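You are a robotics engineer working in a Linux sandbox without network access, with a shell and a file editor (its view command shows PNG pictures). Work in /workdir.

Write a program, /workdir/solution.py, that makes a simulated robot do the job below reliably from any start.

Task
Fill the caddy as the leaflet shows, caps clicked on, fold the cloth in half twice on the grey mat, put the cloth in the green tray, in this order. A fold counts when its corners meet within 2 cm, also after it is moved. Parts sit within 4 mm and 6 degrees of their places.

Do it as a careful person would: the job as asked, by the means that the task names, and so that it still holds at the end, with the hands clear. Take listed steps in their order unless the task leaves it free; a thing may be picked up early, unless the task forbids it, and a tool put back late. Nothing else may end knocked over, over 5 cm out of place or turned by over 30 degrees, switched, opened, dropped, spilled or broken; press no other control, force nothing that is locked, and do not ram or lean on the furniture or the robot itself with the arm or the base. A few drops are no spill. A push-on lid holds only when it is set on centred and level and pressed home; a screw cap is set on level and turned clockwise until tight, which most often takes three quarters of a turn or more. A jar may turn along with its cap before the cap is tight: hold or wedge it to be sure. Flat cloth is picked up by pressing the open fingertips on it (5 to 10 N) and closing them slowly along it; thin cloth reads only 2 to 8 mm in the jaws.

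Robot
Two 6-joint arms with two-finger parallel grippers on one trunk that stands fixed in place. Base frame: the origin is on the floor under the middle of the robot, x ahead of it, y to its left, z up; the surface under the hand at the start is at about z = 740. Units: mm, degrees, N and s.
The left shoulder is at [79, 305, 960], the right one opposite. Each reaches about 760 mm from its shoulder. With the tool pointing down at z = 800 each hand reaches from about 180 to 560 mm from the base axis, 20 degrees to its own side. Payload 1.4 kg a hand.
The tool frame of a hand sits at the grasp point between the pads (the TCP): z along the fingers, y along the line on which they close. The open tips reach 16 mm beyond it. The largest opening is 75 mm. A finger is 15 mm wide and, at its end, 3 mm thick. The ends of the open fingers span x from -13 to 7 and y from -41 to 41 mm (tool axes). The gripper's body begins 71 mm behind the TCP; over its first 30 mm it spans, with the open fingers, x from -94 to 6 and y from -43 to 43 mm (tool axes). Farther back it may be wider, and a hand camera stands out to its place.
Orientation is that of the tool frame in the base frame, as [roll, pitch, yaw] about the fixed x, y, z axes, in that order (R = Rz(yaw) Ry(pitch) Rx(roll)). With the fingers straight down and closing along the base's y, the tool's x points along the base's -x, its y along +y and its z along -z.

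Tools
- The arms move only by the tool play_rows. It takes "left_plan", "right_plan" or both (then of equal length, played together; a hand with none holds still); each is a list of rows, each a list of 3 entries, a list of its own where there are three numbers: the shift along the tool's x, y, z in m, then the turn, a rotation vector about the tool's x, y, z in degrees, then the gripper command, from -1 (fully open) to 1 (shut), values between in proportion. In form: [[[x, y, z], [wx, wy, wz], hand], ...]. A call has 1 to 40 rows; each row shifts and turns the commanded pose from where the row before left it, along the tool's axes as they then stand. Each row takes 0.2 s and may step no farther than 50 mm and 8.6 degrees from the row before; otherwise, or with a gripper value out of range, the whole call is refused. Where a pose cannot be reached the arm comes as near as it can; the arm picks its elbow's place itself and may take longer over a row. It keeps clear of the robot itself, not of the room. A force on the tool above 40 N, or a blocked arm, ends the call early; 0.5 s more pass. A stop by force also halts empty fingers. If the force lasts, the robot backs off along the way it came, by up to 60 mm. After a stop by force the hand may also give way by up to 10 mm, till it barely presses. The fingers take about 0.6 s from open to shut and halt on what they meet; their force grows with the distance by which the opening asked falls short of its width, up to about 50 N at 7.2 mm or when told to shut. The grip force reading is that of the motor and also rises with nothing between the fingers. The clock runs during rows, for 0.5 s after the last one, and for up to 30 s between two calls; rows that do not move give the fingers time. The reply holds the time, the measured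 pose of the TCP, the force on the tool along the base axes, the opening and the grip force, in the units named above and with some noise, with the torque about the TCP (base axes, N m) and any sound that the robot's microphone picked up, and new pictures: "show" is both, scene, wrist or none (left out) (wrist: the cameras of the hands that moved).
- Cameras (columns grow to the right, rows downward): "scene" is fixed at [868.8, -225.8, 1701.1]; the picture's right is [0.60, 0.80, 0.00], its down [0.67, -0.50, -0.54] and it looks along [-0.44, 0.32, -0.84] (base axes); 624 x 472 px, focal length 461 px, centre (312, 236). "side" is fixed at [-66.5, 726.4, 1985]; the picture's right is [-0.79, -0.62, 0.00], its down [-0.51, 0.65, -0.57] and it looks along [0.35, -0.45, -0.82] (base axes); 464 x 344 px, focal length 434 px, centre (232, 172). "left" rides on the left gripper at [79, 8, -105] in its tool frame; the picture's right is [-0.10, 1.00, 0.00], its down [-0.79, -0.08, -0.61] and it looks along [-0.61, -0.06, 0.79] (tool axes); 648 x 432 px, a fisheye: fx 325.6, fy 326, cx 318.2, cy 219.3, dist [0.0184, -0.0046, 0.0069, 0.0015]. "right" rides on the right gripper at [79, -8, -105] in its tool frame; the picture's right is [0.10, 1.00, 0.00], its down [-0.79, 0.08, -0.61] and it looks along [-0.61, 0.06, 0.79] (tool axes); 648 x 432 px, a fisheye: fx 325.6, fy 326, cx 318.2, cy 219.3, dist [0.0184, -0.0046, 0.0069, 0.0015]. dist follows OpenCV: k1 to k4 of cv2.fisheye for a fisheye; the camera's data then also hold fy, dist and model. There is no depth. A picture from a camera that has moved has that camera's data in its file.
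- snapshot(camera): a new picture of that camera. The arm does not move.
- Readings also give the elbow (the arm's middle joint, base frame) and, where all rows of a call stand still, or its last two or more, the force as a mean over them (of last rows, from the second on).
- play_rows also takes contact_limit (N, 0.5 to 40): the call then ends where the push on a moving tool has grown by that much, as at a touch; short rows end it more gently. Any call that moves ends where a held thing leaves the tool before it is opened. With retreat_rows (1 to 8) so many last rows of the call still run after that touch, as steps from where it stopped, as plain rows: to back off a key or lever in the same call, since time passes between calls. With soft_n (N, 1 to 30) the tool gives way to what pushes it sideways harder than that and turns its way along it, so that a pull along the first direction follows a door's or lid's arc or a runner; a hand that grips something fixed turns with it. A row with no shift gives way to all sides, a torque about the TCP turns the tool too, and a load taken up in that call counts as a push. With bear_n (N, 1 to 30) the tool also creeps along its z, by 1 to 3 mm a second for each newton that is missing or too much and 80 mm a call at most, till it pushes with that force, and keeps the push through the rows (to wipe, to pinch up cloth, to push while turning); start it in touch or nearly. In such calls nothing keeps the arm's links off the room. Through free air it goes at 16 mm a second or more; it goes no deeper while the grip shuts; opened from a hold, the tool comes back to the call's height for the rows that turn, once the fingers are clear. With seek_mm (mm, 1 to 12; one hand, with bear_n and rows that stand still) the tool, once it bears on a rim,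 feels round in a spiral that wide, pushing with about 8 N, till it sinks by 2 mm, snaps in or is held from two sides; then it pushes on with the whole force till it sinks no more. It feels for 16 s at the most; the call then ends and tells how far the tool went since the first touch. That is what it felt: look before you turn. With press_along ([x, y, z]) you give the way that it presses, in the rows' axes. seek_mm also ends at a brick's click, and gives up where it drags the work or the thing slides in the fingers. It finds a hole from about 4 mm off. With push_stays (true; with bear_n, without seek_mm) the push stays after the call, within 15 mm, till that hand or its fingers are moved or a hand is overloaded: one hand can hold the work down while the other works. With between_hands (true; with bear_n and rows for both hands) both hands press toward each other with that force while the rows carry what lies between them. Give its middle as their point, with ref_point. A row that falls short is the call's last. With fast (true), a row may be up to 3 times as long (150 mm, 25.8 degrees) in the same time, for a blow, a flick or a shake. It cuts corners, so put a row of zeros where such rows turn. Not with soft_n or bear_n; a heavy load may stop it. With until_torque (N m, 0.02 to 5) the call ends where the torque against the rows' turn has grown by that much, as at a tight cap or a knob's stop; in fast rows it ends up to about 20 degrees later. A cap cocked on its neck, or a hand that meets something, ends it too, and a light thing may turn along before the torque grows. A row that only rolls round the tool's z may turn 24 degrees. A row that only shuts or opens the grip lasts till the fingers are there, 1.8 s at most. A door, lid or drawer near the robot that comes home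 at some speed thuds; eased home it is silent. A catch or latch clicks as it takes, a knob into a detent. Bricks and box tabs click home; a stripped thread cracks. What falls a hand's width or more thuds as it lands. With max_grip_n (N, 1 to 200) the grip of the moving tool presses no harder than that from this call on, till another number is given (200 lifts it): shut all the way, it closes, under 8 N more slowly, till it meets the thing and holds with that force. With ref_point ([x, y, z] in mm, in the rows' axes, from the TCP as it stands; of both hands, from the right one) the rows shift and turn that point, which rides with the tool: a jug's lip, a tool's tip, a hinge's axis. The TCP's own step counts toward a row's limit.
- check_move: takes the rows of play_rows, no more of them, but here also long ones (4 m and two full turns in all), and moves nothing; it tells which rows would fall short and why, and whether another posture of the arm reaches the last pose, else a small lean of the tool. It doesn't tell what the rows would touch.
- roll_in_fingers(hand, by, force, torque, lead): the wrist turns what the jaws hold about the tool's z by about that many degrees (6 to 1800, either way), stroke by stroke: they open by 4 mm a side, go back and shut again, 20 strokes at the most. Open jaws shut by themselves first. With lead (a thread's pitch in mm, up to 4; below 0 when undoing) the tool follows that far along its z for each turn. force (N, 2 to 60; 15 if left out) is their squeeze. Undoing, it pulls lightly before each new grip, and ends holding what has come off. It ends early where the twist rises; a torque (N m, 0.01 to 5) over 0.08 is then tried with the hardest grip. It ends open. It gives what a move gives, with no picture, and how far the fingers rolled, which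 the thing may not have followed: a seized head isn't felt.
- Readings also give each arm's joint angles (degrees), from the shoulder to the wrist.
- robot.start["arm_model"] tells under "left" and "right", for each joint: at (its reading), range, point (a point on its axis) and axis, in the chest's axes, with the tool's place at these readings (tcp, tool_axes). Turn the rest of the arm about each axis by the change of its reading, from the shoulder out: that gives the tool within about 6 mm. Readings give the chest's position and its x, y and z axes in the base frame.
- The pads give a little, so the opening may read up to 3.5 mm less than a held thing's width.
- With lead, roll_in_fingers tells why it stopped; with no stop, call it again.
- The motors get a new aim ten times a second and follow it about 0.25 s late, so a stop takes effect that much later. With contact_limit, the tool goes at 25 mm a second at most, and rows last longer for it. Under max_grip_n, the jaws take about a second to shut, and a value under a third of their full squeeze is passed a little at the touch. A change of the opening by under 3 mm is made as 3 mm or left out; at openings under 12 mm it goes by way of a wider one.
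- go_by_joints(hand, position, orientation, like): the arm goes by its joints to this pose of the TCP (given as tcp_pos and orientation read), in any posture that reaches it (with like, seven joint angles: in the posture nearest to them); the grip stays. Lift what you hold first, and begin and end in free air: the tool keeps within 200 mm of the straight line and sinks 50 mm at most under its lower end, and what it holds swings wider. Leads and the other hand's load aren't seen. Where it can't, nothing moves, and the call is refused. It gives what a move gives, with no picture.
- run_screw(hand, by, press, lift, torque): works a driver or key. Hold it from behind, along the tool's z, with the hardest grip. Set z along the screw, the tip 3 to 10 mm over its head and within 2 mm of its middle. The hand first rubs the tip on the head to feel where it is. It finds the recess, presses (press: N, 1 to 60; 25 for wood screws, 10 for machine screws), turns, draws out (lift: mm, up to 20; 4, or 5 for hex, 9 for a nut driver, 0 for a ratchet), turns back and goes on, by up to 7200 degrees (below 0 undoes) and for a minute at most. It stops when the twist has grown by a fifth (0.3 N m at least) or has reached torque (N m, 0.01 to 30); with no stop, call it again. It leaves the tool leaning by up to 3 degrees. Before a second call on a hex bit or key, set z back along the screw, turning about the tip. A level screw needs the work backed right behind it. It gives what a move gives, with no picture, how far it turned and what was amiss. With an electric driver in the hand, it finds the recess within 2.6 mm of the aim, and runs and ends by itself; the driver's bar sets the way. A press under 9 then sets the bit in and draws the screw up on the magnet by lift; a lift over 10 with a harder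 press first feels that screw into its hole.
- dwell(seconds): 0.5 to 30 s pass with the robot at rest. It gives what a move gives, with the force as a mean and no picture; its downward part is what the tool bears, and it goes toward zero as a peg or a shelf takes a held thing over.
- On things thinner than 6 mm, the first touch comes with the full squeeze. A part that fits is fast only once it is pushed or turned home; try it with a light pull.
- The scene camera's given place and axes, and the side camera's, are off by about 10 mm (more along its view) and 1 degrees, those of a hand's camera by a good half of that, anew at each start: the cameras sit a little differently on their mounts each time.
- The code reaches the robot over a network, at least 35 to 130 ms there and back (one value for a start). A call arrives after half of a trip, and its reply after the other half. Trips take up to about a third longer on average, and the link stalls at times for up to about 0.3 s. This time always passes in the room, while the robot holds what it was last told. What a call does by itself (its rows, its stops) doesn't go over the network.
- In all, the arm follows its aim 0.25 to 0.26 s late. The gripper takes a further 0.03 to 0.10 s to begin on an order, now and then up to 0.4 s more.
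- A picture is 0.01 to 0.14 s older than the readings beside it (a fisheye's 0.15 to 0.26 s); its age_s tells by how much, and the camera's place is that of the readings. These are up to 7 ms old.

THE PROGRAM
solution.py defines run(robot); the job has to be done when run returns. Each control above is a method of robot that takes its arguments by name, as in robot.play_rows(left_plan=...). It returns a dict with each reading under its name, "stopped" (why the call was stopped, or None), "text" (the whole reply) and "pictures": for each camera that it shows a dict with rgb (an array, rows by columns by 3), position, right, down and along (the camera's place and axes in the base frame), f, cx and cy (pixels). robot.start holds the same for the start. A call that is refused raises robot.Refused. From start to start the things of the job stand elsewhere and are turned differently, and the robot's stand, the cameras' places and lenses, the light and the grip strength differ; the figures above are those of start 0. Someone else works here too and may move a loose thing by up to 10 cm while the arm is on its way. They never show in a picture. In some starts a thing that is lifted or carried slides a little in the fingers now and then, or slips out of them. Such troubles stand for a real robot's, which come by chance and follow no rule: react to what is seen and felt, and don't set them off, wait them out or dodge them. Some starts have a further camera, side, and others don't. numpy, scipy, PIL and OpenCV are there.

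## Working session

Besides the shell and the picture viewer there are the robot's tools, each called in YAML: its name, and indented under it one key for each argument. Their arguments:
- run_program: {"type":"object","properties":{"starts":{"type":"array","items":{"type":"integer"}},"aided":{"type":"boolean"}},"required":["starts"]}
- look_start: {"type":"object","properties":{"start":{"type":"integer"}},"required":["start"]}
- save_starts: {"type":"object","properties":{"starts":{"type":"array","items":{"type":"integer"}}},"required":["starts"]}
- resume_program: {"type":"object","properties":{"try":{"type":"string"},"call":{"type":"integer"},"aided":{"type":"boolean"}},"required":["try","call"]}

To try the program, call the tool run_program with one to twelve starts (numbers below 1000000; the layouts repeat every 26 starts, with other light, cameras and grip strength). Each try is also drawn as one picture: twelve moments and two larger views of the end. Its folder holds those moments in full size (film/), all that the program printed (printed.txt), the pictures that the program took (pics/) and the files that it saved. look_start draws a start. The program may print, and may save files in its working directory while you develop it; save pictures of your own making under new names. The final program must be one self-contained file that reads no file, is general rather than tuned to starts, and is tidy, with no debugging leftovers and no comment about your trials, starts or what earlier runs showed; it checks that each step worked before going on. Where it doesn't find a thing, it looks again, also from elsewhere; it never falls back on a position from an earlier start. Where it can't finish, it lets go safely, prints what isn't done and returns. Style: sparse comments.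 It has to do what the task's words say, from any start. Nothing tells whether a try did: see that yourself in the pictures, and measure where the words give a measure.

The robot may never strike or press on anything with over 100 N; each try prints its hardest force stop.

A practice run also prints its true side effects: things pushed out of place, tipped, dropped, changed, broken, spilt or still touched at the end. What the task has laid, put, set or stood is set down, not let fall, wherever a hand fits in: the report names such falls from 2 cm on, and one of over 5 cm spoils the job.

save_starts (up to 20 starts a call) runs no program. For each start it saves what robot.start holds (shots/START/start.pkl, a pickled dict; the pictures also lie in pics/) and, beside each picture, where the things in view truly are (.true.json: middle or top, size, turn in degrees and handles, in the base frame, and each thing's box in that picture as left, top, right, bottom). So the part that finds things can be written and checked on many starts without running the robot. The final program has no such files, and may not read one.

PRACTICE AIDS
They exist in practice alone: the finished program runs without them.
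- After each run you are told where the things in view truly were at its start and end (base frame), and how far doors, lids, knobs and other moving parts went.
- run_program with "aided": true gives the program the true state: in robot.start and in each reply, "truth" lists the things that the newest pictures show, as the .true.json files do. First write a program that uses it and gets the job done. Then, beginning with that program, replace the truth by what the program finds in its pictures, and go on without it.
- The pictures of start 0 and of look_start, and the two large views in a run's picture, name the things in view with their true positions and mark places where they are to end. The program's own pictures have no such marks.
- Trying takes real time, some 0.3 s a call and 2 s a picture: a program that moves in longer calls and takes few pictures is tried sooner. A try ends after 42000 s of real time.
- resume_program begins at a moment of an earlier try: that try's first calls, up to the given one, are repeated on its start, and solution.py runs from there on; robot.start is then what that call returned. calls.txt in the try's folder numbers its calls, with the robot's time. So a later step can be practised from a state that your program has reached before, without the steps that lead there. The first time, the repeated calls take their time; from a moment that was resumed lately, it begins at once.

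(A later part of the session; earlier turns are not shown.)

```bash
cd /workdir && cat > f1.py <<'EOF'
import sys,glob,re,numpy as np
for d in sorted(glob.glob('runs/1[2-9]?_start*'),key=lambda d:(int(d.split('start')[1].split('_')[0])%26,d)):
    r=int(d[5:8]);S=int(d.split('start')[1].split('_')[0])
    if r<int(sys.argv[1]) or (len(sys.argv)>2 and S%26 not in eval(sys.argv[2])): continue
    try: L=[re.sub(' +',' ',l).strip() for l in open(d+'/out.txt',errors='ignore')]
    except: continue
    k=[i for i,l in enumerate(L) if l.startswith(('far left','STUCK a corner'))]
    if not k: continue
    out=''
    for l in L[:k[0]]:
        w=l.split()
        if l.startswith('pinch'): out+=' | %s t%s z %s %s s%s =%s'%(w[1][0].upper(),w[3],w[5],w[6],w[-3],w[-1])
    f=[l for l in L if l.startswith('FOLD_ONCE')]
    print(d[5:].replace('_start','/')+out,'>',' '.join(re.search(r'top \S+ (\S+) (\S+)',L[k[0]]).groups()) if 'top' in L[k[0]] else '', f and '|'.join(f[0].replace(' ','').split('|')[1:3]))
EOF
python3 f1.py 135 | sed 's/ | /|/g'
```

```text
141/0|L t7 z -1.0 1.2 s4.7 =1.9|R t2 z 1.7 2.2 s3.7 =1.9 > 1.9 1.9 -3,-6,2|-6,7,10
145/0|L t7 z -0.9 1.3 s4.1 =2.1|R t2 z 1.6 2.0 s4.9 =1.9 > 1.9 1.9 3,-10,2|-7,3,10
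146/0|L t7 z -1.0 1.2 s5.3 =1.7|R t2 z 1.3 2.0 s2.9 =1.9 > 1.7 1.9 1,-4,1|-2,7,10
148/0|L t7 z -1.0 1.3 s6.1 =1.9|R t2 z 1.2 2.0 s3.9 =1.9 > 1.7 1.9 0,-8,2|-9,4,10
147/1|L t30 z -2.2 -0.8 s6.1 =1.6|R t3 z -2.0 -0.6 s0.1 =1.7 > 1.3 1.7 1,-13,15|-0,4,2
148/1|L t30 z -2.7 -1.2 s3.5 =4.5|R t2 z -1.9 -0.5 s1.8 =3.6 > 2.0 1.7 []
145/2|L t18 z 0.1 0.8 s3.0 =1.9|R t5 z -2.0 0.8 s3.9 =2.6 > 1.0 2.6 -276,-90,0|-2,67,14
148/2|L t14 z 0.4 1.1 s-4.8 =0.0|R t5 z -1.7 0.8 s3.9 =2.6|L t21 z -0.2 0.6 s-0.2 =2.2 > 1.9 1.9 -9,-10,2|-9,2,10
138/3|L t4 z -2.0 0.6 s2.0 =1.7|R t4 z -1.6 0.9 s1.9 =2.5 > 1.7 2.5 -6,-8,12|-7,6,9
141/3|L t5 z -2.3 0.5 s1.9 =2.2|R t4 z -1.7 0.7 s2.0 =2.5 > 2.0 2.5 -5,-8,9|-10,5,10
145/3|L t4 z -2.0 0.7 s1.7 =1.7|R t4 z -1.5 1.0 s2.5 =2.5 > 1.7 2.5 -3,-8,2|-6,4,10
146/3|L t4 z -2.0 0.6 s2.2 =1.7|R t4 z -1.6 0.9 s3.2 =2.5 > 1.7 2.2 -4,-9,10|-9,4,10
147/3|L t4 z -2.8 -0.2 s2.6 =2.2|R t4 z -2.0 0.4 s3.2 =2.8 > 2.0 2.5 -6,-11,11|-9,2,10
138/4|L t2 z -1.0 -0.2 s2.3 =1.5|R t1 z 0.0 0.7 s-0.7 =1.9 > 1.5 1.7 -5,-10,3|-23,6,13
141/4|L t1 z -1.1 -0.5 s2.3 =2.1|R t1 z -0.2 0.6 s1.6 =2.5 > 1.9 2.5 -4,-11,3|-8,3,10
145/4|L t2 z -0.4 -0.2 s3.7 =1.5|R t1 z -0.1 0.6 s-0.3 =1.9 > 1.5 1.7 -6,-9,2|-6,1,10
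146/4|L t2 z -0.8 -0.1 s2.7 =2.1|R t2 z -0.3 0.7 s2.0 =2.9 > 2.1 1.9 11,-20,2|-13,-1,13
148/4|L t2 z -0.9 -0.3 s2.3 =2.3|R t1 z -0.2 0.5 s1.0 =1.9 > 1.5 1.9 -5,-7,2|-5,6,10
145/5|L t6 z -2.0 1.1 s-8.1 =4.4|R t4 z 1.0 1.2 s2.7 =2.5 > 1.6 2.5 4,-13,11|-11,-1,9
146/5|L t9 z -1.7 1.0 s-2.0 =0.0|R t5 z 1.3 1.6 s3.7 =1.8|L t8 z 0.2 0.9 s1.4 =3.7 > 1.8 1.8 -10,-4,5|-8,6,11
148/5|L t6 z -1.9 0.9 s1.3 =4.1|R t4 z 1.3 1.5 s2.9 =2.5 > 1.8 2.5 -7,-11,8|-9,-3,6
147/8|L t2 z 0.4 1.1 s2.6 =2.6|R t2 z -0.8 0.1 s0.8 =1.9 > 1.6 1.9 -7,-7,2|-5,5,10
147/10|L t2 z 0.1 0.9 s2.6 =1.6|R t3 z -0.5 0.3 s2.6 =1.9 > 1.6 1.9 -6,-9,2|-8,2,10
147/11|L t2 z 1.3 2.0 s2.7 =1.8|R t2 z -1.4 -0.9 s4.7 =1.8 > 1.8 1.8 -6,-8,2|-10,1,9
141/12|L t2 z 0.6 1.3 s1.6 =1.6|R t2 z -1.7 -0.7 s3.1 =2.0 > 1.6 2.0 -6,-8,9|-11,12,14
145/12|L t3 z 0.5 1.5 s3.4 =1.6|R t2 z -1.6 -0.7 s1.8 =2.0 > 1.6 2.0 -6,-9,2|-11,1,8
146/12|L t2 z 0.5 1.2 s2.6 =1.6|R t2 z -1.5 -0.4 s2.5 =2.0 > 1.6 2.0 -9,-9,11|-8,4,9
147/12|L t2 z 1.0 1.5 s3.1 =1.6|R t2 z -1.1 -0.2 s3.8 =2.7 > 1.6 2.3 -3,-8,2|-12,9,13
147/13|L t1 z 1.0 1.5 s3.0 =1.7|R t4 z -1.3 1.0 s3.2 =1.7 > 1.7 1.7 -5,-8,2|-9,1,2
148/13|L t1 z 0.6 1.1 s3.1 =2.0|R t5 z -1.8 1.0 s3.2 =1.7 > 2.0 1.7 -7,-10,11|-8,2,2
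138/14|L t2 z -0.6 0.3 s3.4 =2.2|R t2 z -0.5 0.2 s2.0 =2.4 > 1.6 2.4 -9,-7,11|-8,4,10
141/14|L t2 z -0.7 0.3 s2.4 =2.2|R t3 z -0.2 0.4 s3.6 =2.5 > 2.0 2.5 -6,-8,10|-6,6,10
145/14|L t2 z -0.6 0.2 s2.4 =2.0|R t2 z -0.2 0.6 s1.9 =2.4 > 2.0 2.4 -4,-10,11|-4,5,10
146/14|L t2 z -0.3 0.5 s2.4 =1.6|R t3 z -0.3 0.5 s2.8 =2.5 > 1.6 2.4 0,-9,2|-5,3,11
147/14|L t2 z -0.0 0.9 s3.3 =2.0|R t2 z 0.0 0.5 s3.0 =1.9 > 2.0 1.8 -7,-10,12|-7,5,9
148/15|L t5 z -2.1 0.7 s3.3 =2.2|R t4 z -1.2 0.9 s2.8 =2.4 > 2.0 2.4 0,-14,2|-7,-1,10
138/18|L t2 z -0.8 0.1 s2.7 =2.2|R t2 z -1.6 -0.7 s1.4 =2.6 > 1.9 2.6 14,-52,10|62,-48,10
141/18|L t2 z -0.7 0.1 s2.4 =1.9|R t2 z -1.4 -0.4 s3.2 =2.6 > 1.5 2.6 -8,-11,12|-10,3,9
145/18|L t2 z -0.8 0.0 s1.7 =1.9|R t2 z -1.4 -0.6 s1.8 =1.9 > 1.5 1.9 -7,-12,14|-13,4,10
148/18|L t2 z -0.9 -0.0 s2.5 =1.9|R t2 z -1.6 -0.6 s2.0 =2.6 > 1.5 2.6 -7,-9,11|-9,4,10
145/20|L t8 z 2.2 3.0 s-0.8 =1.2|R t8 z -1.6 0.6 s0.3 =2.6|L t8 z 2.6 3.4 s1.9 =0.0|L t12 z 0.5 3.2 s1.6 =0.0|L t9 z 0.5 3.2 s-1.8 =0.0|L t2 z 0.6 3.2 s-12.3 =3.8 > 2.9 2.3 []
148/20|L t8 z 2.2 3.0 s3.2 =0.0|R t8 z -1.4 0.7 s3.3 =1.7|L t12 z 0.6 3.1 s4.9 =2.0 > 0.9 1.7 []
148/22|L t2 z -0.9 0.3 s3.0 =2.7|R t2 z -0.4 0.3 s2.0 =2.3 > 1.6 2.3 -5,-9,2|-9,4,10
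145/23|L t7 z -2.2 0.8 s-0.4 =0.0|R t1 z 1.1 1.0 s-1.1 =4.3|L t6 z -2.4 0.5 s3.1 =1.7 > 1.4 1.9 0,-9,16|-3,7,12
148/23|L t2 z -0.6 0.3 s0.8 =0.0|R t1 z 0.8 1.0 s0.5 =4.1|L t5 z -1.9 0.8 s4.0 =1.9 > 1.9 1.9 4,-9,13|-4,7,12
```

```bash
cd /workdir && python3 - <<'EOF'
import off
for n,name,kw,r in off.load('runs/148_start23/log.pkl')[-5:]:
    print(n,r['right_joint angles'],r['right_tcp_pos'],r['right_grip_width'],len(kw.get('right_plan',[])) if isinstance(kw.get('right_plan'),list) else kw)
EOF
sed -n '/^LIMITS\|^LOW\|^RANGE/p' src/a_kin.py; grep -n "def slack" -A5 src/a_kin.py; grep -n "def joints_of" -A4 src/a_kin.py; grep -h -o -E "\(row [0-9]+: [^;]*; short by [^)]*\)" runs/1[34]?_*/text.txt | sed -E 's/row [0-9]+//' | sort | uniq -c
```

```text
152 [-8.7, 44.5, 0.0, 85.0, 54.0, 89.9, -90.8] [466.7, -406.9, 799.2] 26.4 1
153 [-8.7, 47.3, 0.0, 87.4, 48.3, 89.9, -90.8] [467.1, -406.8, 769.6] 26.4 4
154 [-8.7, 47.6, 0.0, 87.6, 48.0, 90.1, -90.8] [466.4, -406.8, 766.9] 4.1 6
155 [-7.4, 52.8, 0.0, 77.7, 55.1, 90.4, -88.2] [481.3, -400.1, 767.3] 4.6 4
156 [-7.5, 52.7, 0.0, 77.8, 55.2, 90.5, -88.0] [480.0, -401.4, 767.8] 25.4 4
102:def slack(q):
103-    """Degrees left to the nearest joint limit (the stretched elbow counts as one)."""
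104-    room = np.minimum(q - Q_LOW - [0, 0, 20, 0, 0, 0], Q_HIGH - q).min(-1)
105-    return np.where(np.isnan(room), -99., room)
106-
107-
108:def joints_of(reply, side):
109-    a = reply[side + '_joint angles']
110-    s = -1 if side == 'left' else 1
111-    return np.array([s * a[0], a[1], a[3], a[4], -s * (a[5] - 90), s * a[6]])
112-
      1 (: the arm can't take that pose from this posture; short by 0.0 mm and 3.0 degrees)
      2 (: the arm would meet the other arm; short by 5.0 mm and 1.0 degrees)
      1 (: the arm would meet the other arm; short by 6.0 mm and 1.0 degrees)
```

```bash
cd /workdir && wc -l src/* && cat src/l_pinch.py
```

```text
   116 src/a_kin.py
   109 src/b_shapes.py
   130 src/c_arm.py
   178 src/d_view.py
   155 src/e_calib.py
   239 src/f_things.py
   142 src/g_motion.py
   105 src/h_survey.py
   192 src/i_plan.py
   302 src/j_hands.py
   145 src/k_caddy.py
   204 src/l_pinch.py
   325 src/m_cloth.py
    39 src/n_run.py
  2381 total
TIP = np.array([.75, 0, 16])
LEANS = range(-30, 61, 3)
HELD = .7
THICK = {1: 1.5, 2: 2.2, 4: 3.3}
PRESS = {1: (2, 8), 2: (1.5, 3.5), 4: (3.5, 10)}


def fingertip(R):
    """The lowest point of the shut fingers, in the tool's axes."""
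    return TIP + np.multiply.outer(np.clip(R[..., 2, 0] / .1, -1, 1), [-6.25, 0, 0])


def slant(tool):
    return float(np.degrees(np.arccos(-tool.R[2, 2])))


def level(spot, z=MAT):
    return np.r_[spot[:2], z]


def cloth_corner(views, rough, one, other, z, radius=40.):
    """Where the cloth's edges that face the two directions meet near a spot; None if that is out of sight."""
    grid = Map(rough[0] - 2 * radius, rough[0] + 2 * radius, rough[1] - 2 * radius, rough[1] + 2 * radius, 1.)
    layers = tint(grid.layers(views, z), 'cloth')
    blue = cv2.morphologyEx(np.uint8(cv2.GaussianBlur(np.float32(consensus(layers)), (0, 0), .8) > .5), cv2.MORPH_OPEN, np.ones((3, 3), np.uint8))
    _, labels, stats, _ = cv2.connectedComponentsWithStats(blue)
    if stats[1:, 4].max(initial=0) < 500:
        return None
    points = grid.spots(z)[labels == 1 + stats[1:, 4].argmax()]
    tip = points[(points @ (one + other)).argmax()]
    near = points[norm(points - tip) < 20] - tip
    corner = tip + one * np.percentile(near @ one, 99.5) + other * np.percentile(near @ other, 99.5)
    unseen = np.isnan(layers).all(0)[norm(grid.xy - corner[:2]) < 5]
    return None if unseen.any() or norm((corner - rough)[:2]) > radius else level(corner)


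def top_corner(view, rough, out):
    """The tip of the pack's top layer near a corner that points a way, by the shade along its edges; None if it is not seen."""
    grid = Map(-80, 25, -80, 25, .5)
    spots = rough + grid.spots(8) @ rot(2, 45 - bearing(out))
    colour, seen = sample(view.colour, view.pixels(spots)), view.sees(spots)
    shade, blue = np.log(colour.sum(-1) + .05), cv2.GaussianBlur(np.float32(tint(colour, 'cloth')), (0, 0), 1.5)
    offsets = Map(-36, 36.1, -36, 36.1, .5).xy
    smear = lambda image, weight: cv2.filter2D(np.float32(image), -1, np.float32(share(weight)))

    def edge(across, along):
        band = lambda image, at: smear(image, np.exp(-((across - at) / .8) ** 2 - (along / 4) ** 2))
        step = band(shade, -1.2) - band(shade, 1.2) - .3 * (band(shade, -4) - band(shade, 4))
        on_cloth = band(blue, 2.5) ** 2
        sure = (np.clip((step - .012) / .04, 0, 1) * on_cloth + .45 * (1 - on_cloth)) * band(blue, -2) ** 2 * (band(seen, 0) > .99)
        return smear(sure, np.exp(-(across / .6) ** 2 + along / 25) * (along < 0))

    one, other = (np.max([edge(*np.moveaxis(axes @ rot(2, angle)[:2, :2], -1, 0)) for angle in range(-21, 22, 3)], 0) for axes in (offsets, offsets[..., ::-1]))
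    score = (2 * np.sqrt(np.abs(one * other)) - .003 * grid.xy.sum(-1)) * (norm(grid.xy + 8) < 32)
    return level(spots.reshape(-1, 3)[score.argmax()], rough[2]) if score.max() > .6 else None


def blueness(view, spots):
    """The share of the spots in sight that have the cloth's colour."""
    seen = view.sees(spots)
    return float(np.sum(tint(sample(view.colour, view.pixels(spots)), 'cloth') * seen) / max(seen.sum(), 1))


class Pincher(Filler):
    """Picks up, carries and smooths cloth."""

    def tip(self, arm):
        return (arm.tool() * Pose(TIP)).p

    def ground(self, spot):
        return MAT if np.abs(self.mat.inv().carry(spot[None])[0, :2]).max() < MAT_HALF + 4 else TABLE

    def posture(self, arm, spot, way, facing, leans=LEANS, pitch=0., width=40., also=(), twists=(0,), apart=True, skip=()):
        """A pose that brings the fingertips to a spot, closing along the way, tilted and twisted as little as reach and room allow.

        The same axes must also serve at the given shifts from the spot."""
        leaned, pitched, twisted = np.array(list(product(leans, range(-39, 64, 3), twists)), float).T
        R = turn(np.outer(twisted, UP)) @ turn(np.outer(-leaned, np.cross(UP, way))) @ aim(bearing(way) + 90 * facing, pitched)
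        tools = Pose(spot - R @ TIP + 6.25 * np.abs(R[:, 2, :1]) * UP, R)
        cost = leaned ** 2 + .4 * (pitched - pitch) ** 2 + .5 * twisted ** 2 + (twisted / 6.5) ** 4
        joints = [arm.joints(tools.shifted(shift)) for shift in [0 * UP, *also]]
        good = np.nonzero(np.all([slack(q) >= 4 for q in joints], 0))[0]
        good = good[np.argsort(cost[good])][:800]
        for q in joints * bool(len(good)):
            balls = arm.balls(q[good], width)
            height = np.where(balls[..., 3] > 0, balls[..., 2] - balls[..., 3] - MAT - 15, np.inf).min(-1)
            room = np.minimum(gap(self.obstacles(arm, skip)[1:], balls, 15), height + 5)
            if apart:
                room = np.minimum(room, gap(self.other(arm).solids(), balls, 55) - 40)
            cost[good] += np.where(room > 4, 3 * (15 - room) ** 2, np.inf)
        if np.isinf(cost[good].min(initial=np.inf)):
            raise Stuck('the cloth is out of reach')
        return tools[good[cost[good].argmin()]]

    def carry(self, vias, step=15., width=None, free=True):
        """Takes each arm straight from pose to pose, all in step, while the fingers may open to a width."""
        paths, last = {arm: [] for arm in vias}, {arm: arm.tool() for arm in vias}
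        for goals in zip(*vias.values()):
            n = int(max(max(norm(goal.p - last[arm].p) / step, norm(turn_of(last[arm].R.T @ goal.R)) / 5) for arm, goal in zip(vias, goals))) + 1
            for arm, goal in zip(vias, goals):
                path = arm.joints(last[arm].toward(goal, np.arange(n + 1) / n))
                paths[arm] += list((path if slack(path).min() > -3 else np.linspace(path[0], path[-1], n + 1))[1:])
                last[arm] = goal
        if width is None:
            self.follow({arm: np.array(path) for arm, path in paths.items()}, free)
        else:
            self.play({arm: arm.orders(path) for arm, path in paths.items()}, [arm.grip] + [jaw(opening) for opening in np.linspace(13, width, len(paths[arm]) - 1)])

    def touch(self, arm, tool, force, point=None):
        """Lowers the fingertips to a pose and presses with them."""
        point = fingertip(tool.R) if point is None else point
        self.glide(arm, tool.shifted(12 * UP))
        self.settle(arm, tool.p + tool.R @ point + 10 * UP, point, 1.2)
        self.nudge(arm, -11 * UP, point, free=False)
        self.play({arm: np.linspace(arm.order, self.bearing_on(arm, force, point), 4)[1:]})

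    def sideways(self, arm, shift):
        """The change of the motor orders that shifts the fingertips a little."""
        return np.r_[np.linalg.solve(arm.levers(fingertip(arm.tool().R))[:, :3], shift), 0, 0, 0]

    def astride(self, arm, edge, way, facing, depth, layers, out=6.):
        """The pose with one fingertip so far outside an edge, and the other so deep on the cloth."""
        outer, inner = self.ground(edge - out * way), self.ground(edge + depth * way) + THICK[layers]
        spot = level(edge + way * (depth - out) / 2, (outer + inner) / 2)
        return self.posture(arm, spot, way, facing, [np.degrees((inner - outer) / (depth + out))], width=depth + out, also=[40 * UP, way * (depth + out) / 2])

    def rise(self, arm, height=35.):
        goal = self.tip(arm) + height * UP
        for _ in range(3):
            with suppress(Slipped):
                return self.nudge(arm, goal - self.tip(arm), TIP, 3)

    def release(self, arm, width):
        for _ in range(3):
            with suppress(Slipped):
                return self.grip([arm], width, 4)

    def hover(self, arm, tool, width):
        self.grip([arm], width, 4, max_grip_n=200)
        self.travel(arm, arm.joints(tool.shifted(40 * UP)))

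    def watch(self, arm, spot, offset=200 * UP):
        """A picture of a spot from about so far off, between the open fingers."""
        draw = lambda low, high: self.chance.uniform(low, high, 3000)
        R = turn(np.degrees(np.cross(UP, unit(offset)))) @ aim(draw(-150, 150), draw(-32, -20), draw(-20, 20))
        aside = norm(offset) * np.c_[draw(-.2, .2), draw(-.2, .2), draw(-.05, .05)]
        q = arm.joints(Pose(spot + offset + aside - R @ arm.mount.p, R))
        cost, good = norm((q - arm.q) * EFFORT) / 6 + norm(aside), np.nonzero(slack(q) > 5)[0]
        good = good[np.argsort(cost[good])][:200]
        if len(good):
            good = good[gap(self.obstacles(arm)[1:] + self.other(arm).solids(), arm.balls(q[good], OPEN)) > 12]
        if not len(good):
            raise Stuck('no camera can be brought over the cloth')
        self.travel(arm, q[good[0]])
        self.release(arm, OPEN)
        return self.look(arm)

    def pat(self, arm, spot, out, force=3.5, shift=0 * UP):
        """Presses the shut fingers on the cloth, and slides its top layer along."""
        tool = self.posture(arm, spot, np.cross(UP, out), -1, [0], 8, 0, [40 * UP, shift], (0, -8, 8, -16, 16))
        self.hover(arm, tool, 0)
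        self.touch(arm, tool, -force * UP)
        goal = self.tip(arm) + shift
        for _ in range(3):
            miss = level(goal - self.tip(arm), 0)
            if norm(miss) > 2.5:
                self.play({arm: arm.order + np.outer([.33, .67, 1], self.sideways(arm, miss))})
        self.relax(arm)
        self.rise(arm)

    def scoop(self, arm, tool, way, layers):
        """The inner finger holds the cloth down while the outer one sweeps the edge up against it; tells whether that caught it.

        The hand's lean keeps the outer finger on the ground, also up the mat's edge."""
        self.touch(arm, tool, PRESS[layers] @ np.array([way, -UP]))
        self.fingers(arm, way)  # dev
        widths, tool = np.r_[np.linspace(arm.opening, 13, int(arm.opening / 5)), 0, 0, 0], arm.tool()
        pin = self.tip(arm) + way * arm.opening / 2
        drops = [self.ground(pin) + THICK[layers] - self.ground(pin - (width - 6 * (width < widths[0])) * way) for width in widths]
        leans = np.degrees(drops / np.maximum(widths, 16) - drops[0] / widths[0]).clip(max=90 * (layers > 1 or drops[0] > THICK[1] + 1))
        tools = Pose(pin - np.outer(widths / 2, way), turn(np.outer(leans, np.cross(way, UP))) @ tool.R) * Pose(-TIP)
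        changes = arm.joints(tools) - arm.joints(tool)
        if not np.isfinite(changes).all():
            changes = np.outer((widths[0] - widths) / 2, self.sideways(arm, way))
        with suppress(Slipped):
            self.play({arm: arm.order + changes[1:]}, [arm.grip] + [jaw(width) for width in widths[1:-1]])
        self.fingers(arm, way)  # dev
        arm.grasp = self.tip(arm)
        with suppress(Slipped):
            self.relax(arm)
        return arm.opening > HELD

    def straddle(self, arm, tool):
        """Both fingers slide over the ground and gather what lies between them; tells whether they hold it."""
        self.touch(arm, tool, -7 * UP)
        self.play({arm: np.linspace(arm.order, self.bearing_on(arm, -K('f4', 3.5) * UP, fingertip(tool.R)), 3)[1:]})
        self.fingers(arm, tool.R[:, 1])  # dev
        widths = np.r_[np.linspace(arm.opening, 13, int(arm.opening / 6))[1:], 0, 0]
        with suppress(Slipped):
            self.play({arm: [arm.order] * len(widths)}, [jaw(width) for width in widths])
        self.fingers(arm, tool.R[:, 1])  # dev
        with suppress(Slipped):
            self.relax(arm)
        return HELD < arm.opening < 9
```

```bash
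cd /workdir && cat src/m_cloth.py
```

```text
SIDE = 308.
HAND = {'left': 1, 'right': -1}
PEEL = [(-178, 80, 50, 40), (-130, 98, 52, 5), (-66, 68, 46, -35), (-20, 20, 26, -45)]
WALL = Pose([-99.5, 0, 14])


class Folder(Pincher):
    """Folds the cloth and puts it into the tray."""

    def near_corners(self):
        """The left and the right corner of the edge that faces the robot."""
        views, (x, y, _) = [], self.mat.p
        for arm in self.arms * 3:
            views += self.tour(arm, self.on_mat(-80, 60 * HAND[arm.side]), 4)
            with suppress(Stuck):
                outline, cut = cloth_outline(views, Map(x - 260, x + 300, y - 320, y + 320, 2), MAT + 2)
                corners = corners_of(outline)
                left, right = map(level, np.roll(corners, -np.argmax(corners @ [-1, 1]), 0)[:2])
                if not cut.any() and abs(norm(left - right) - SIDE) < 25:
                    self.park(arm)
                    return {self.left: left, self.right: right}
        raise Stuck('the cloth was not found lying open')

    def holding(self, arm, spot, way, pitch=0., also=()):
        """The pose that brings the held cloth to a spot."""
        return self.posture(arm, spot, way, arm.facing, range(-60, 61, 3), pitch, 10, also, range(-40, 41, 10), apart=False)

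    def pick(self, arm, corner, edges, depth, layers, facings):
        """Looks at a corner, whose edges face two ways, and scoops it up; returns its place and whether it is held."""
        def place():
            options = []
            for twist, facing in product(range(-40, 41, 8), facings):
                with suppress(Stuck):
                    way = rot(2, twist) @ -unit(sum(edges))
                    tool = self.astride(arm, corner, way, facing, depth, layers)
                    options.append((slant(tool) ** 2 + .7 * (layers * twist) ** 2 + 500 * (facing != facings[0]), facing, tool, way))
            if not options:
                raise Stuck('the cloth is out of reach')
            _, arm.facing, tool, way = min(options, key=lambda option: option[0])
            return tool, way

        for aside in (0, 30, 0, -30, 0):
            tool = place()[0]
            with suppress(Stuck):
                self.hover(arm, tool.shifted(abs(aside) * UP - aside * level(tool.R[:, 0], 0)), depth + 6)
            view = self.look(arm)
            seen = cloth_corner([view], corner, *edges, self.ground(corner) + 2 * layers - 1, 60)
            self.tell('end ' + arm.side, seen, view)  # dev
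            if seen is not None:
                miss = seen - corner
                corner = seen if layers == 1 else corner + miss * min(.4, 4 / max(norm(miss), 1))
                if not aside and (layers > 1 or norm(miss) < 15):
                    break
        facings = [arm.facing]
        tool, way = place()
        return corner, way, self.scoop(arm, tool, way, layers)

    def unroll(self, hinges, depth, layers, iron=3):
        """Sets the held pleats down, each at a spot and facing a way; the front finger lets go, and the rear one combs and presses them flat."""
        low, wide, comb = 5 + 2 * layers, min(depth + 8, 44 if layers < 4 else 30), depth - K('comb', 12)
        tools = {arm: self.holding(arm, spot + low * UP, way, also=[(comb + wide / 2) * way]) for arm, (spot, way) in hinges.items()}

        def poses(*vias):
            return {arm: [tools[arm].shifted(on * way + up * UP + np.copysign(wide / 2, tools[arm].R[:, 1] @ way) * tools[arm].R[:, 1]) for on, up in vias]
                    for arm, (_, way) in hinges.items()}

        self.carry({arm: [tool] for arm, tool in tools.items()}, free=False)
        for arm, tool in tools.items():
            self.settle(arm, (tool * Pose(TIP)).p, TIP, 1.5, 2)
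        self.tell('laid%.0f' % slant(tool))  # dev
        self.carry(poses((0, 0)), 6, wide)
        self.carry(poses((comb, 1)), 6)
        self.tell('combed', None, self.look(arm))  # dev
        if iron:
            self.carry(poses((comb, 1 - low)), 4, free=False)
            self.play({arm: np.linspace(arm.order, self.bearing_on(arm, -iron * UP, TIP), 4)[1:] for arm in hinges})
        self.carry(poses((comb, 12), (comb, 38)), 12, free=False)

    def take_corners(self, corners):
        """Each hand takes a near corner and they pull the edge between them taut."""
        axes = rot(2, bearing(corners[self.left] - corners[self.right]) - 90)
        (ahead, left, _), insets = axes.T, {}
        for more in (0, 4, 12, 12, 24):
            for arm in [arm for arm in self.arms if arm not in insets]:
                hand = HAND[arm.side]
                corners[arm], _, held = self.pick(arm, corners[arm], (-ahead, hand * left), K('h', 30) - 2 * hand + more, 1, (-hand, hand))
                if held:
                    insets[arm] = level(arm.grasp - corners[arm], 0) @ axes
                else:
                    self.rise(arm)
            if len(insets) == 2:
                down = {arm: arm.tool() for arm in self.arms}
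                with suppress(Slipped):
                    self.carry({arm: [down[arm].shifted(30 * UP + HAND[arm.side] * left * shift) for shift in (0, 12)] for arm in self.arms}, free=False)
                log('   insets', *[v[:2].round() for v in insets.values()], 'span %.0f' % ((self.tip(self.left) - self.tip(self.right)) @ left))  # dev
                insets = {arm: inset for arm, inset in insets.items() if arm.opening > HELD}
                if len(insets) == 2:
                    self.insets, self.span = insets, norm(self.tip(self.left) - self.tip(self.right))
                    return
                self.carry({arm: [down[arm].shifted((3 if arm in insets else 30) * UP)] for arm in self.arms})
        raise Stuck('a corner of the cloth could not be picked up')

    def site(self):
        """Where the cloth's far edge is to lie, and the arm that then best reaches both its ends."""
        options = []
        for arm, x, y in product(self.arms, (20, 0, -20), (-8, 7, 22)):
            edge = self.mat * flat(x, y, 0)
            left, right = edge.carry(np.array([[0, SIDE / 2, 0], [0, -SIDE / 2, 0]]))
            tilt = lambda arm, spot, yaw, facing, *leans: slant(self.posture(arm, spot, edge.R @ heading(yaw), facing, *leans, width=60, twists=(-15, 0, 15)))
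            with suppress(Stuck):
                tilts = np.array([tilt(self.left, left + 20 * heading(60), 45, -1), 1.4 * tilt(arm, left, -135, 1, [0]), tilt(arm, right, -45, 1), 2 * max(440 - edge.p[0], 0)])
                options.append((tilts @ tilts + .3 * ((x - 10) ** 2 + (y - 7) ** 2), edge, arm))
        return min(options, key=lambda option: option[0], default=(0, self.mat, self.left))[1:]

    def far_corners(self, corners, radius):
        left = unit(corners[self.left] - corners[self.right])
        for arm in self.arms:
            view = self.look(arm)
            seen = cloth_corner([view], corners[arm], np.cross(left, UP), HAND[arm.side] * left, MAT + 1, radius)
            self.tell('far ' + arm.side, seen, view)  # dev
            corners[arm] = corners[arm] if seen is None else seen
        log('  at', *(self.mat.inv().carry(np.array(list(corners.values())))[:, :2].round()))  # dev
        return Pose(sum(corners.values()) / 2, rot(2, bearing(corners[self.left] - corners[self.right]) - 90))

    def stretched(self, edge, back, up, yaw):
        """Where each hand holds its corner, and the way it faces, so far back and up from where the held edge is to lie."""
        return {arm: ((edge * Pose([-back - self.insets[arm][0], HAND[arm.side] * self.span / 2 - K('bias', 3), up])).p,
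                      edge.R @ heading(HAND[arm.side] * yaw)) for arm in self.arms}

    def spread(self, edge, *vias):
        self.carry({arm: [self.holding(arm, *self.stretched(edge, *via)[arm]) for via in vias] for arm in self.arms}, 12, free=False)

    def fold_once(self):
        """Both hands take the near corners, draw the cloth to the near part of the mat and lay them on the far ones."""
        self.fixtures[0] = box(-2000, 2000, -2000, 2000, 0, TABLE + 22)
        goal, self.peeler = self.site()
        log('   site', (self.mat.inv() * goal).p[:2], self.peeler.side)  # dev
        self.take_corners(self.near_corners())
        goal = goal * flat(-5, 6, 0, 5)
        corners = {arm: (goal * Pose([20, HAND[arm.side] * SIDE / 2, 0])).p for arm in self.arms}
        self.spread(goal, (50, 235, 0))
        miss = (goal.inv() * self.far_corners(corners, 70)).p
        self.spread(goal * flat(-np.clip(miss[0], 10, 70), -np.clip(miss[1], -30, 30), 0), (50, 235, 0), (105, 165, 0))
        self.spread(self.far_corners(corners, 70), (135, 130, 10), (65, 62, 32))
        edge = self.far_corners(corners, 40)
        self.spread(edge, (20, 22, 45))
        self.unroll(self.stretched(edge, K('short', 4), 0, 45), max(map(norm, self.insets.values())), 1)
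        for arm in self.arms:
            view = self.look(arm)
            seen = cloth_corner([view], corners[arm], edge.R[:, 0], HAND[arm.side] * edge.R[:, 1], MAT + 3, 60)
            self.tell('opened', None, view); log('    over', seen if seen is None else (seen - corners[arm]).round()[:2])  # dev
        self.ends = corners

    def fold_again(self):
        """One hand peels the left end over: first toward the crease, which flips the end, then out to the right corners."""
        arm, corner, target = self.peeler, self.ends[self.left], self.ends[self.right]
        across = unit(target - corner)
        ahead = np.cross(UP, across)
        self.park(self.other(arm))
        for depth in K('deep', (35, 46, 48)):
            corner, way, held = self.pick(arm, corner, (ahead, -across), depth, 2, [1])
            down = arm.tool()
            self.carry({arm: [down.shifted(22 * UP + 5 * way), self.holding(arm, level(arm.grasp + 42 * way, MAT + 38), way)]}, 12)
            view = self.look(arm)
            self.tell('raised', None, view)  # dev
            if held and not self.left_behind(view, corner + 25 * way, way):
                break
            self.carry({arm: [down.shifted(22 * UP + 5 * way), down.shifted(2 * UP)]}, 8, free=False)
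            self.carry({arm: [down.shifted(4 * UP - way * depth / 2)]}, 5, depth)
            self.rise(arm)
        else:
            raise Stuck('the two left corners could not be picked up')
        inset = level(arm.grasp - corner, 0)
        hinge = target + (inset @ ahead + K('hx', -2)) * ahead - (inset @ across - K('hy', 0)) * across
        log('   inset %.0f %.0f' % (inset @ ahead, inset @ across))  # dev
        self.carry({arm: [self.holding(arm, hinge + on * across - back * ahead + up * UP, rot(2, -yaw) @ across) for on, back, up, yaw in K('peel', PEEL)]}, K('step', 12))
        self.unroll({arm: (hinge, unit(across + ahead))}, norm(inset), 2)
        self.stack = target, (ahead, across)
        self.park(self.left)
        self.even_up(*self.stack)

    def even_up(self, corner, edges):
        """Slides the top layer till its tip lies on the corners below."""
        out = unit(sum(edges))
        for tries_left in range(K('slides', 3), -1, -1):
            view = self.watch(self.right, corner - 10 * out)
            outmost, top = cloth_corner([view], corner, *edges, corner[2] + 3, 30), top_corner(view, corner, out)
            self.tell('above', None, view); C = self.corners(); uv = lambda p: None if p is None else (np.array([out, np.cross(UP, out)]) @ (p - C[2])).round()  # dev
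            log('    c2', uv(corner), 'outmost', uv(outmost), 'top', uv(top), uv(C[3])); top = level(C[3], corner[2]) if K('truth', 0) else top  # dev
            if top is None or not tries_left:
                break
            jutting = 0 if outmost is None else max((outmost - corner) @ out - 6, 0)
            shift = corner + np.clip((top - corner) @ out, -3 - jutting, -2) * out - top
            if norm(shift) < K('close', 7):
                break
            self.pat(self.right, top - 28 * out + 4 * UP, out, K('fs', 1.), shift * min(1, 18 / norm(shift)))

    def left_behind(self, view, corner, inward):
        """Tells whether a picture still shows cloth where a corner lay."""
        spots = corner + np.concatenate([depth * rot(2, np.arange(-30, 31, 10)) @ unit(inward) for depth in (12, 15, 18)])
        log('   blue %.2f' % blueness(view, spots), view.sees(spots).sum())  # dev
        return blueness(view, spots) > .5

    def tray_place(self):
        return flat(*self.tray.pose.p[:2], TABLE, (bearing(self.tray.pose.R[:, 0]) + 45) % 90 - 45)

    def tray_grip(self, place, goal):
        """The poses in which the right hand holds the tray's near wall before and after it has slid, and turned as far as may be."""
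        arm, options, shift = self.right, [], goal.p - place.p
        for facing in (1, -1):
            with suppress(Stuck):
                tool = self.posture(arm, (place * WALL).p, place.R[:, 0], facing, also=[40 * UP, 1.1 * shift, shift + 40 * UP], width=26, skip=[self.tray])
                for part in (1, .5, 0):
                    end = Pose(goal.p, rot(2, part * bearing(goal.R[:, 0] @ place.R)) @ place.R) * place.inv() * tool
                    options += [(slant(tool) - 60 * part - 5 * facing, tool, end)] * bool(slack(arm.joints(end)) > 2)
        if not options:
            raise Stuck('the tray is out of reach')
        return min(options, key=lambda option: option[0])[1:]

    def shift_tray(self, goal):
        arm = self.right
        for attempt in range(5):
            self.park(self.left)
            place = self.tray_place()
            if norm(goal.p - place.p) < 22 + 2 * attempt and abs(bearing(goal.R[:, 0] @ place.R)) < 11 + 3 * attempt:
                return
            tool, end = self.tray_grip(place, goal)
            self.grip([arm], 26, 4)
            self.travel(arm, arm.joints(tool * Pose(-35 * UP)))
            self.settle(arm, (tool * Pose(TIP - 30 * UP)).p, TIP, 2)
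            self.glide(arm, tool, 10)
            self.grip([arm], 0, 6, max_grip_n=12)
            with suppress(Slipped):
                self.glide(arm, end, 8, False)
            self.tray.pose = (end * tool.inv() * self.tray.pose).shifted(level(self.tip(arm) - (end * Pose(TIP)).p, 0))
            self.release(arm, 26)
            self.glide(arm, arm.tool() * Pose(-40 * UP))
            self.find(self.tray)
            log('   tray tilt %.0f' % slant(tool), (self.tray_place().p - goal.p)[:2].round(), '%.0f -> %.0f (%.0f)' % tuple(bearing(p.R[:, 0]) for p in (place, self.tray_place(), goal)))  # dev
        raise Stuck('the tray could not be slid along')

    def dock(self, corner):
        """A place for the tray beside the mat, within reach and with its diagonal toward the pack."""
        y = self.on_mat(0, -322)[1]
        easy, utmost = SHOULDER['right'][0] + np.sqrt(np.square([490, 512]) - (y - SHOULDER['right'][1]) ** 2)
        x = np.clip(self.tray.pose.p[0], min(corner[0] + 70, easy), np.clip(corner[0] + 70, easy, utmost))
        return flat(x, y, TABLE, np.clip(.4 * (bearing([x, y] - corner[:2]) + 45), -14, 0))

    def trailing(self, spot, way, vias):
        """Poses, so far back and up from a spot, in which the right hand holds the corners along the slope of the pack behind them."""
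        return [self.holding(self.right, spot - back * way + up * UP, np.cross(UP, way), pitch=K('pitch', 27) + up * K('slope', .25)) for back, up in vias]

    def nip(self, corner, edges):
        """The right hand takes the very tips of the corners between its fingers, which twists them but leaves no crease."""
        arm, out = self.right, unit(sum(edges))
        arm.facing = -1
        grip = lambda spot, width: self.posture(arm, spot, np.cross(UP, out), -1, [0], K('pitch', 27), width, [40 * UP], (0, -8, 8, -16, 16))
        self.watch(self.left, corner, 80 * edges[0] - 330 * edges[1] + 250 * UP)
        for depth in K('d', (6, 9, 12, 16)):
            spot = corner - depth * out
            self.hover(arm, grip(spot, 70), 70)
            view = self.look(arm)
            outmost = cloth_corner([view], corner, *edges, MAT + 5)
            self.tell('stack', [corner] + [outmost] * (outmost is not None), view)  # dev
            width = 56 if outmost is None else np.clip(26 + 2.83 * max(edges @ (outmost - spot)), 50, 72)
            self.grip([arm], width)
            if self.straddle(arm, grip(spot, width)):
                self.tell('gripped')  # dev
                down, lift = arm.tool(), self.trailing(level(self.tip(arm)), out, K('lift', [(0, 20), (6, 45), (20, 70)]))
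                with suppress(Slipped):
                    self.carry({arm: lift}, 8)
                    view = self.look(self.left)
                    self.tell('lifted', None, view)  # dev
                    if arm.opening > HELD and not self.left_behind(view, corner - 6 * out, rot(2, -12) @ -out):
                        return self.park(self.left)
                    self.carry({arm: lift[::-1] + [down.shifted(2 * UP)]}, 8, free=False)
            self.carry({arm: [arm.tool()] * 4}, 5, 45)
            self.rise(arm)
        raise Stuck('the corners of the pack could not be picked up')

    def tow(self):
        """Draws the pack low over the rim into the tray, so that the upper layers ride along, and lets go."""
        arm, start, tray = self.right, level(self.tip(self.right), TABLE + 4), self.tray_place()
        way = tray.R @ heading(-45)
        skew = bearing(tray.p + 112 * way - start) - bearing(way)
        spot = level(tray.p + K('corner', 110) * rot(2, np.clip(skew / 4, -3, 3)) @ way, TABLE + 4)
        last, high = rot(2, -skew / 3) @ way, K('high', 75)
        first = spot - 105 * last - start
        log('   drape skew %.0f' % skew, 'tilt %.0f' % slant(self.trailing(spot, way, [(0, 7)])[0]))  # dev
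        self.carry({arm: self.trailing(start, unit(first), [(-25, high), (20 - norm(first), high)])
                    + self.trailing(spot, last, [(85, high - 15), (30, 35)]) + self.trailing(spot, way, [(0, K('drop', 7))])}, 12)
        self.turned = rot(2, bearing(way) + skew / 4 + 45)  # dev
        self.tell('down')  # dev
        self.release(arm, 28)
        spot = level(self.tip(arm), TABLE + 4)
        self.carry({arm: self.trailing(spot, way, [(0, 22), (0, 57)])})
        self.tell('freed')  # dev
        return spot, way

    def flatten(self, corner, out):
        """Pats the corners down if they stand up, which shows from a slant."""
        edges = rot(2, np.array([45, -45])) @ out
        for back in K('pats', (20, 12)):
            views = [self.watch(self.right, corner, offset) for offset in (200 * UP, 170 * (UP - out))]
            tips = [cloth_corner([view], corner, *edges, corner[2], 60) for view in views]
            self.tell('above', None, views[0]); self.tell('aslant', None, views[1])  # dev
            if any(tip is None for tip in tips):
                return
            slopes = [(tip - view.pose.p) @ out / (view.pose.p - corner)[2] for tip, view in zip(tips, views)]
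            height = (tips[1] - tips[0]) @ out / (slopes[1] - slopes[0])
            log('    height %.0f' % height, (self.corners()[[2, 1, 0, 3], 2] - corner[2]).round())  # dev
            if height < K('stand', 17):
                return
            self.pat(self.right, corner - back * out + 3 * UP, out)
            self.tell('patted')  # dev

    def stow(self):
        """The right hand draws the tray within reach, tows the pack into it and slides it back."""
        corner, edges = self.stack
        self.find(self.tray)
        home = self.tray_place()
        self.shift_tray(self.dock(corner))
        self.nip(corner, edges)
        self.flatten(*self.tow())
        self.shift_tray(home)
```

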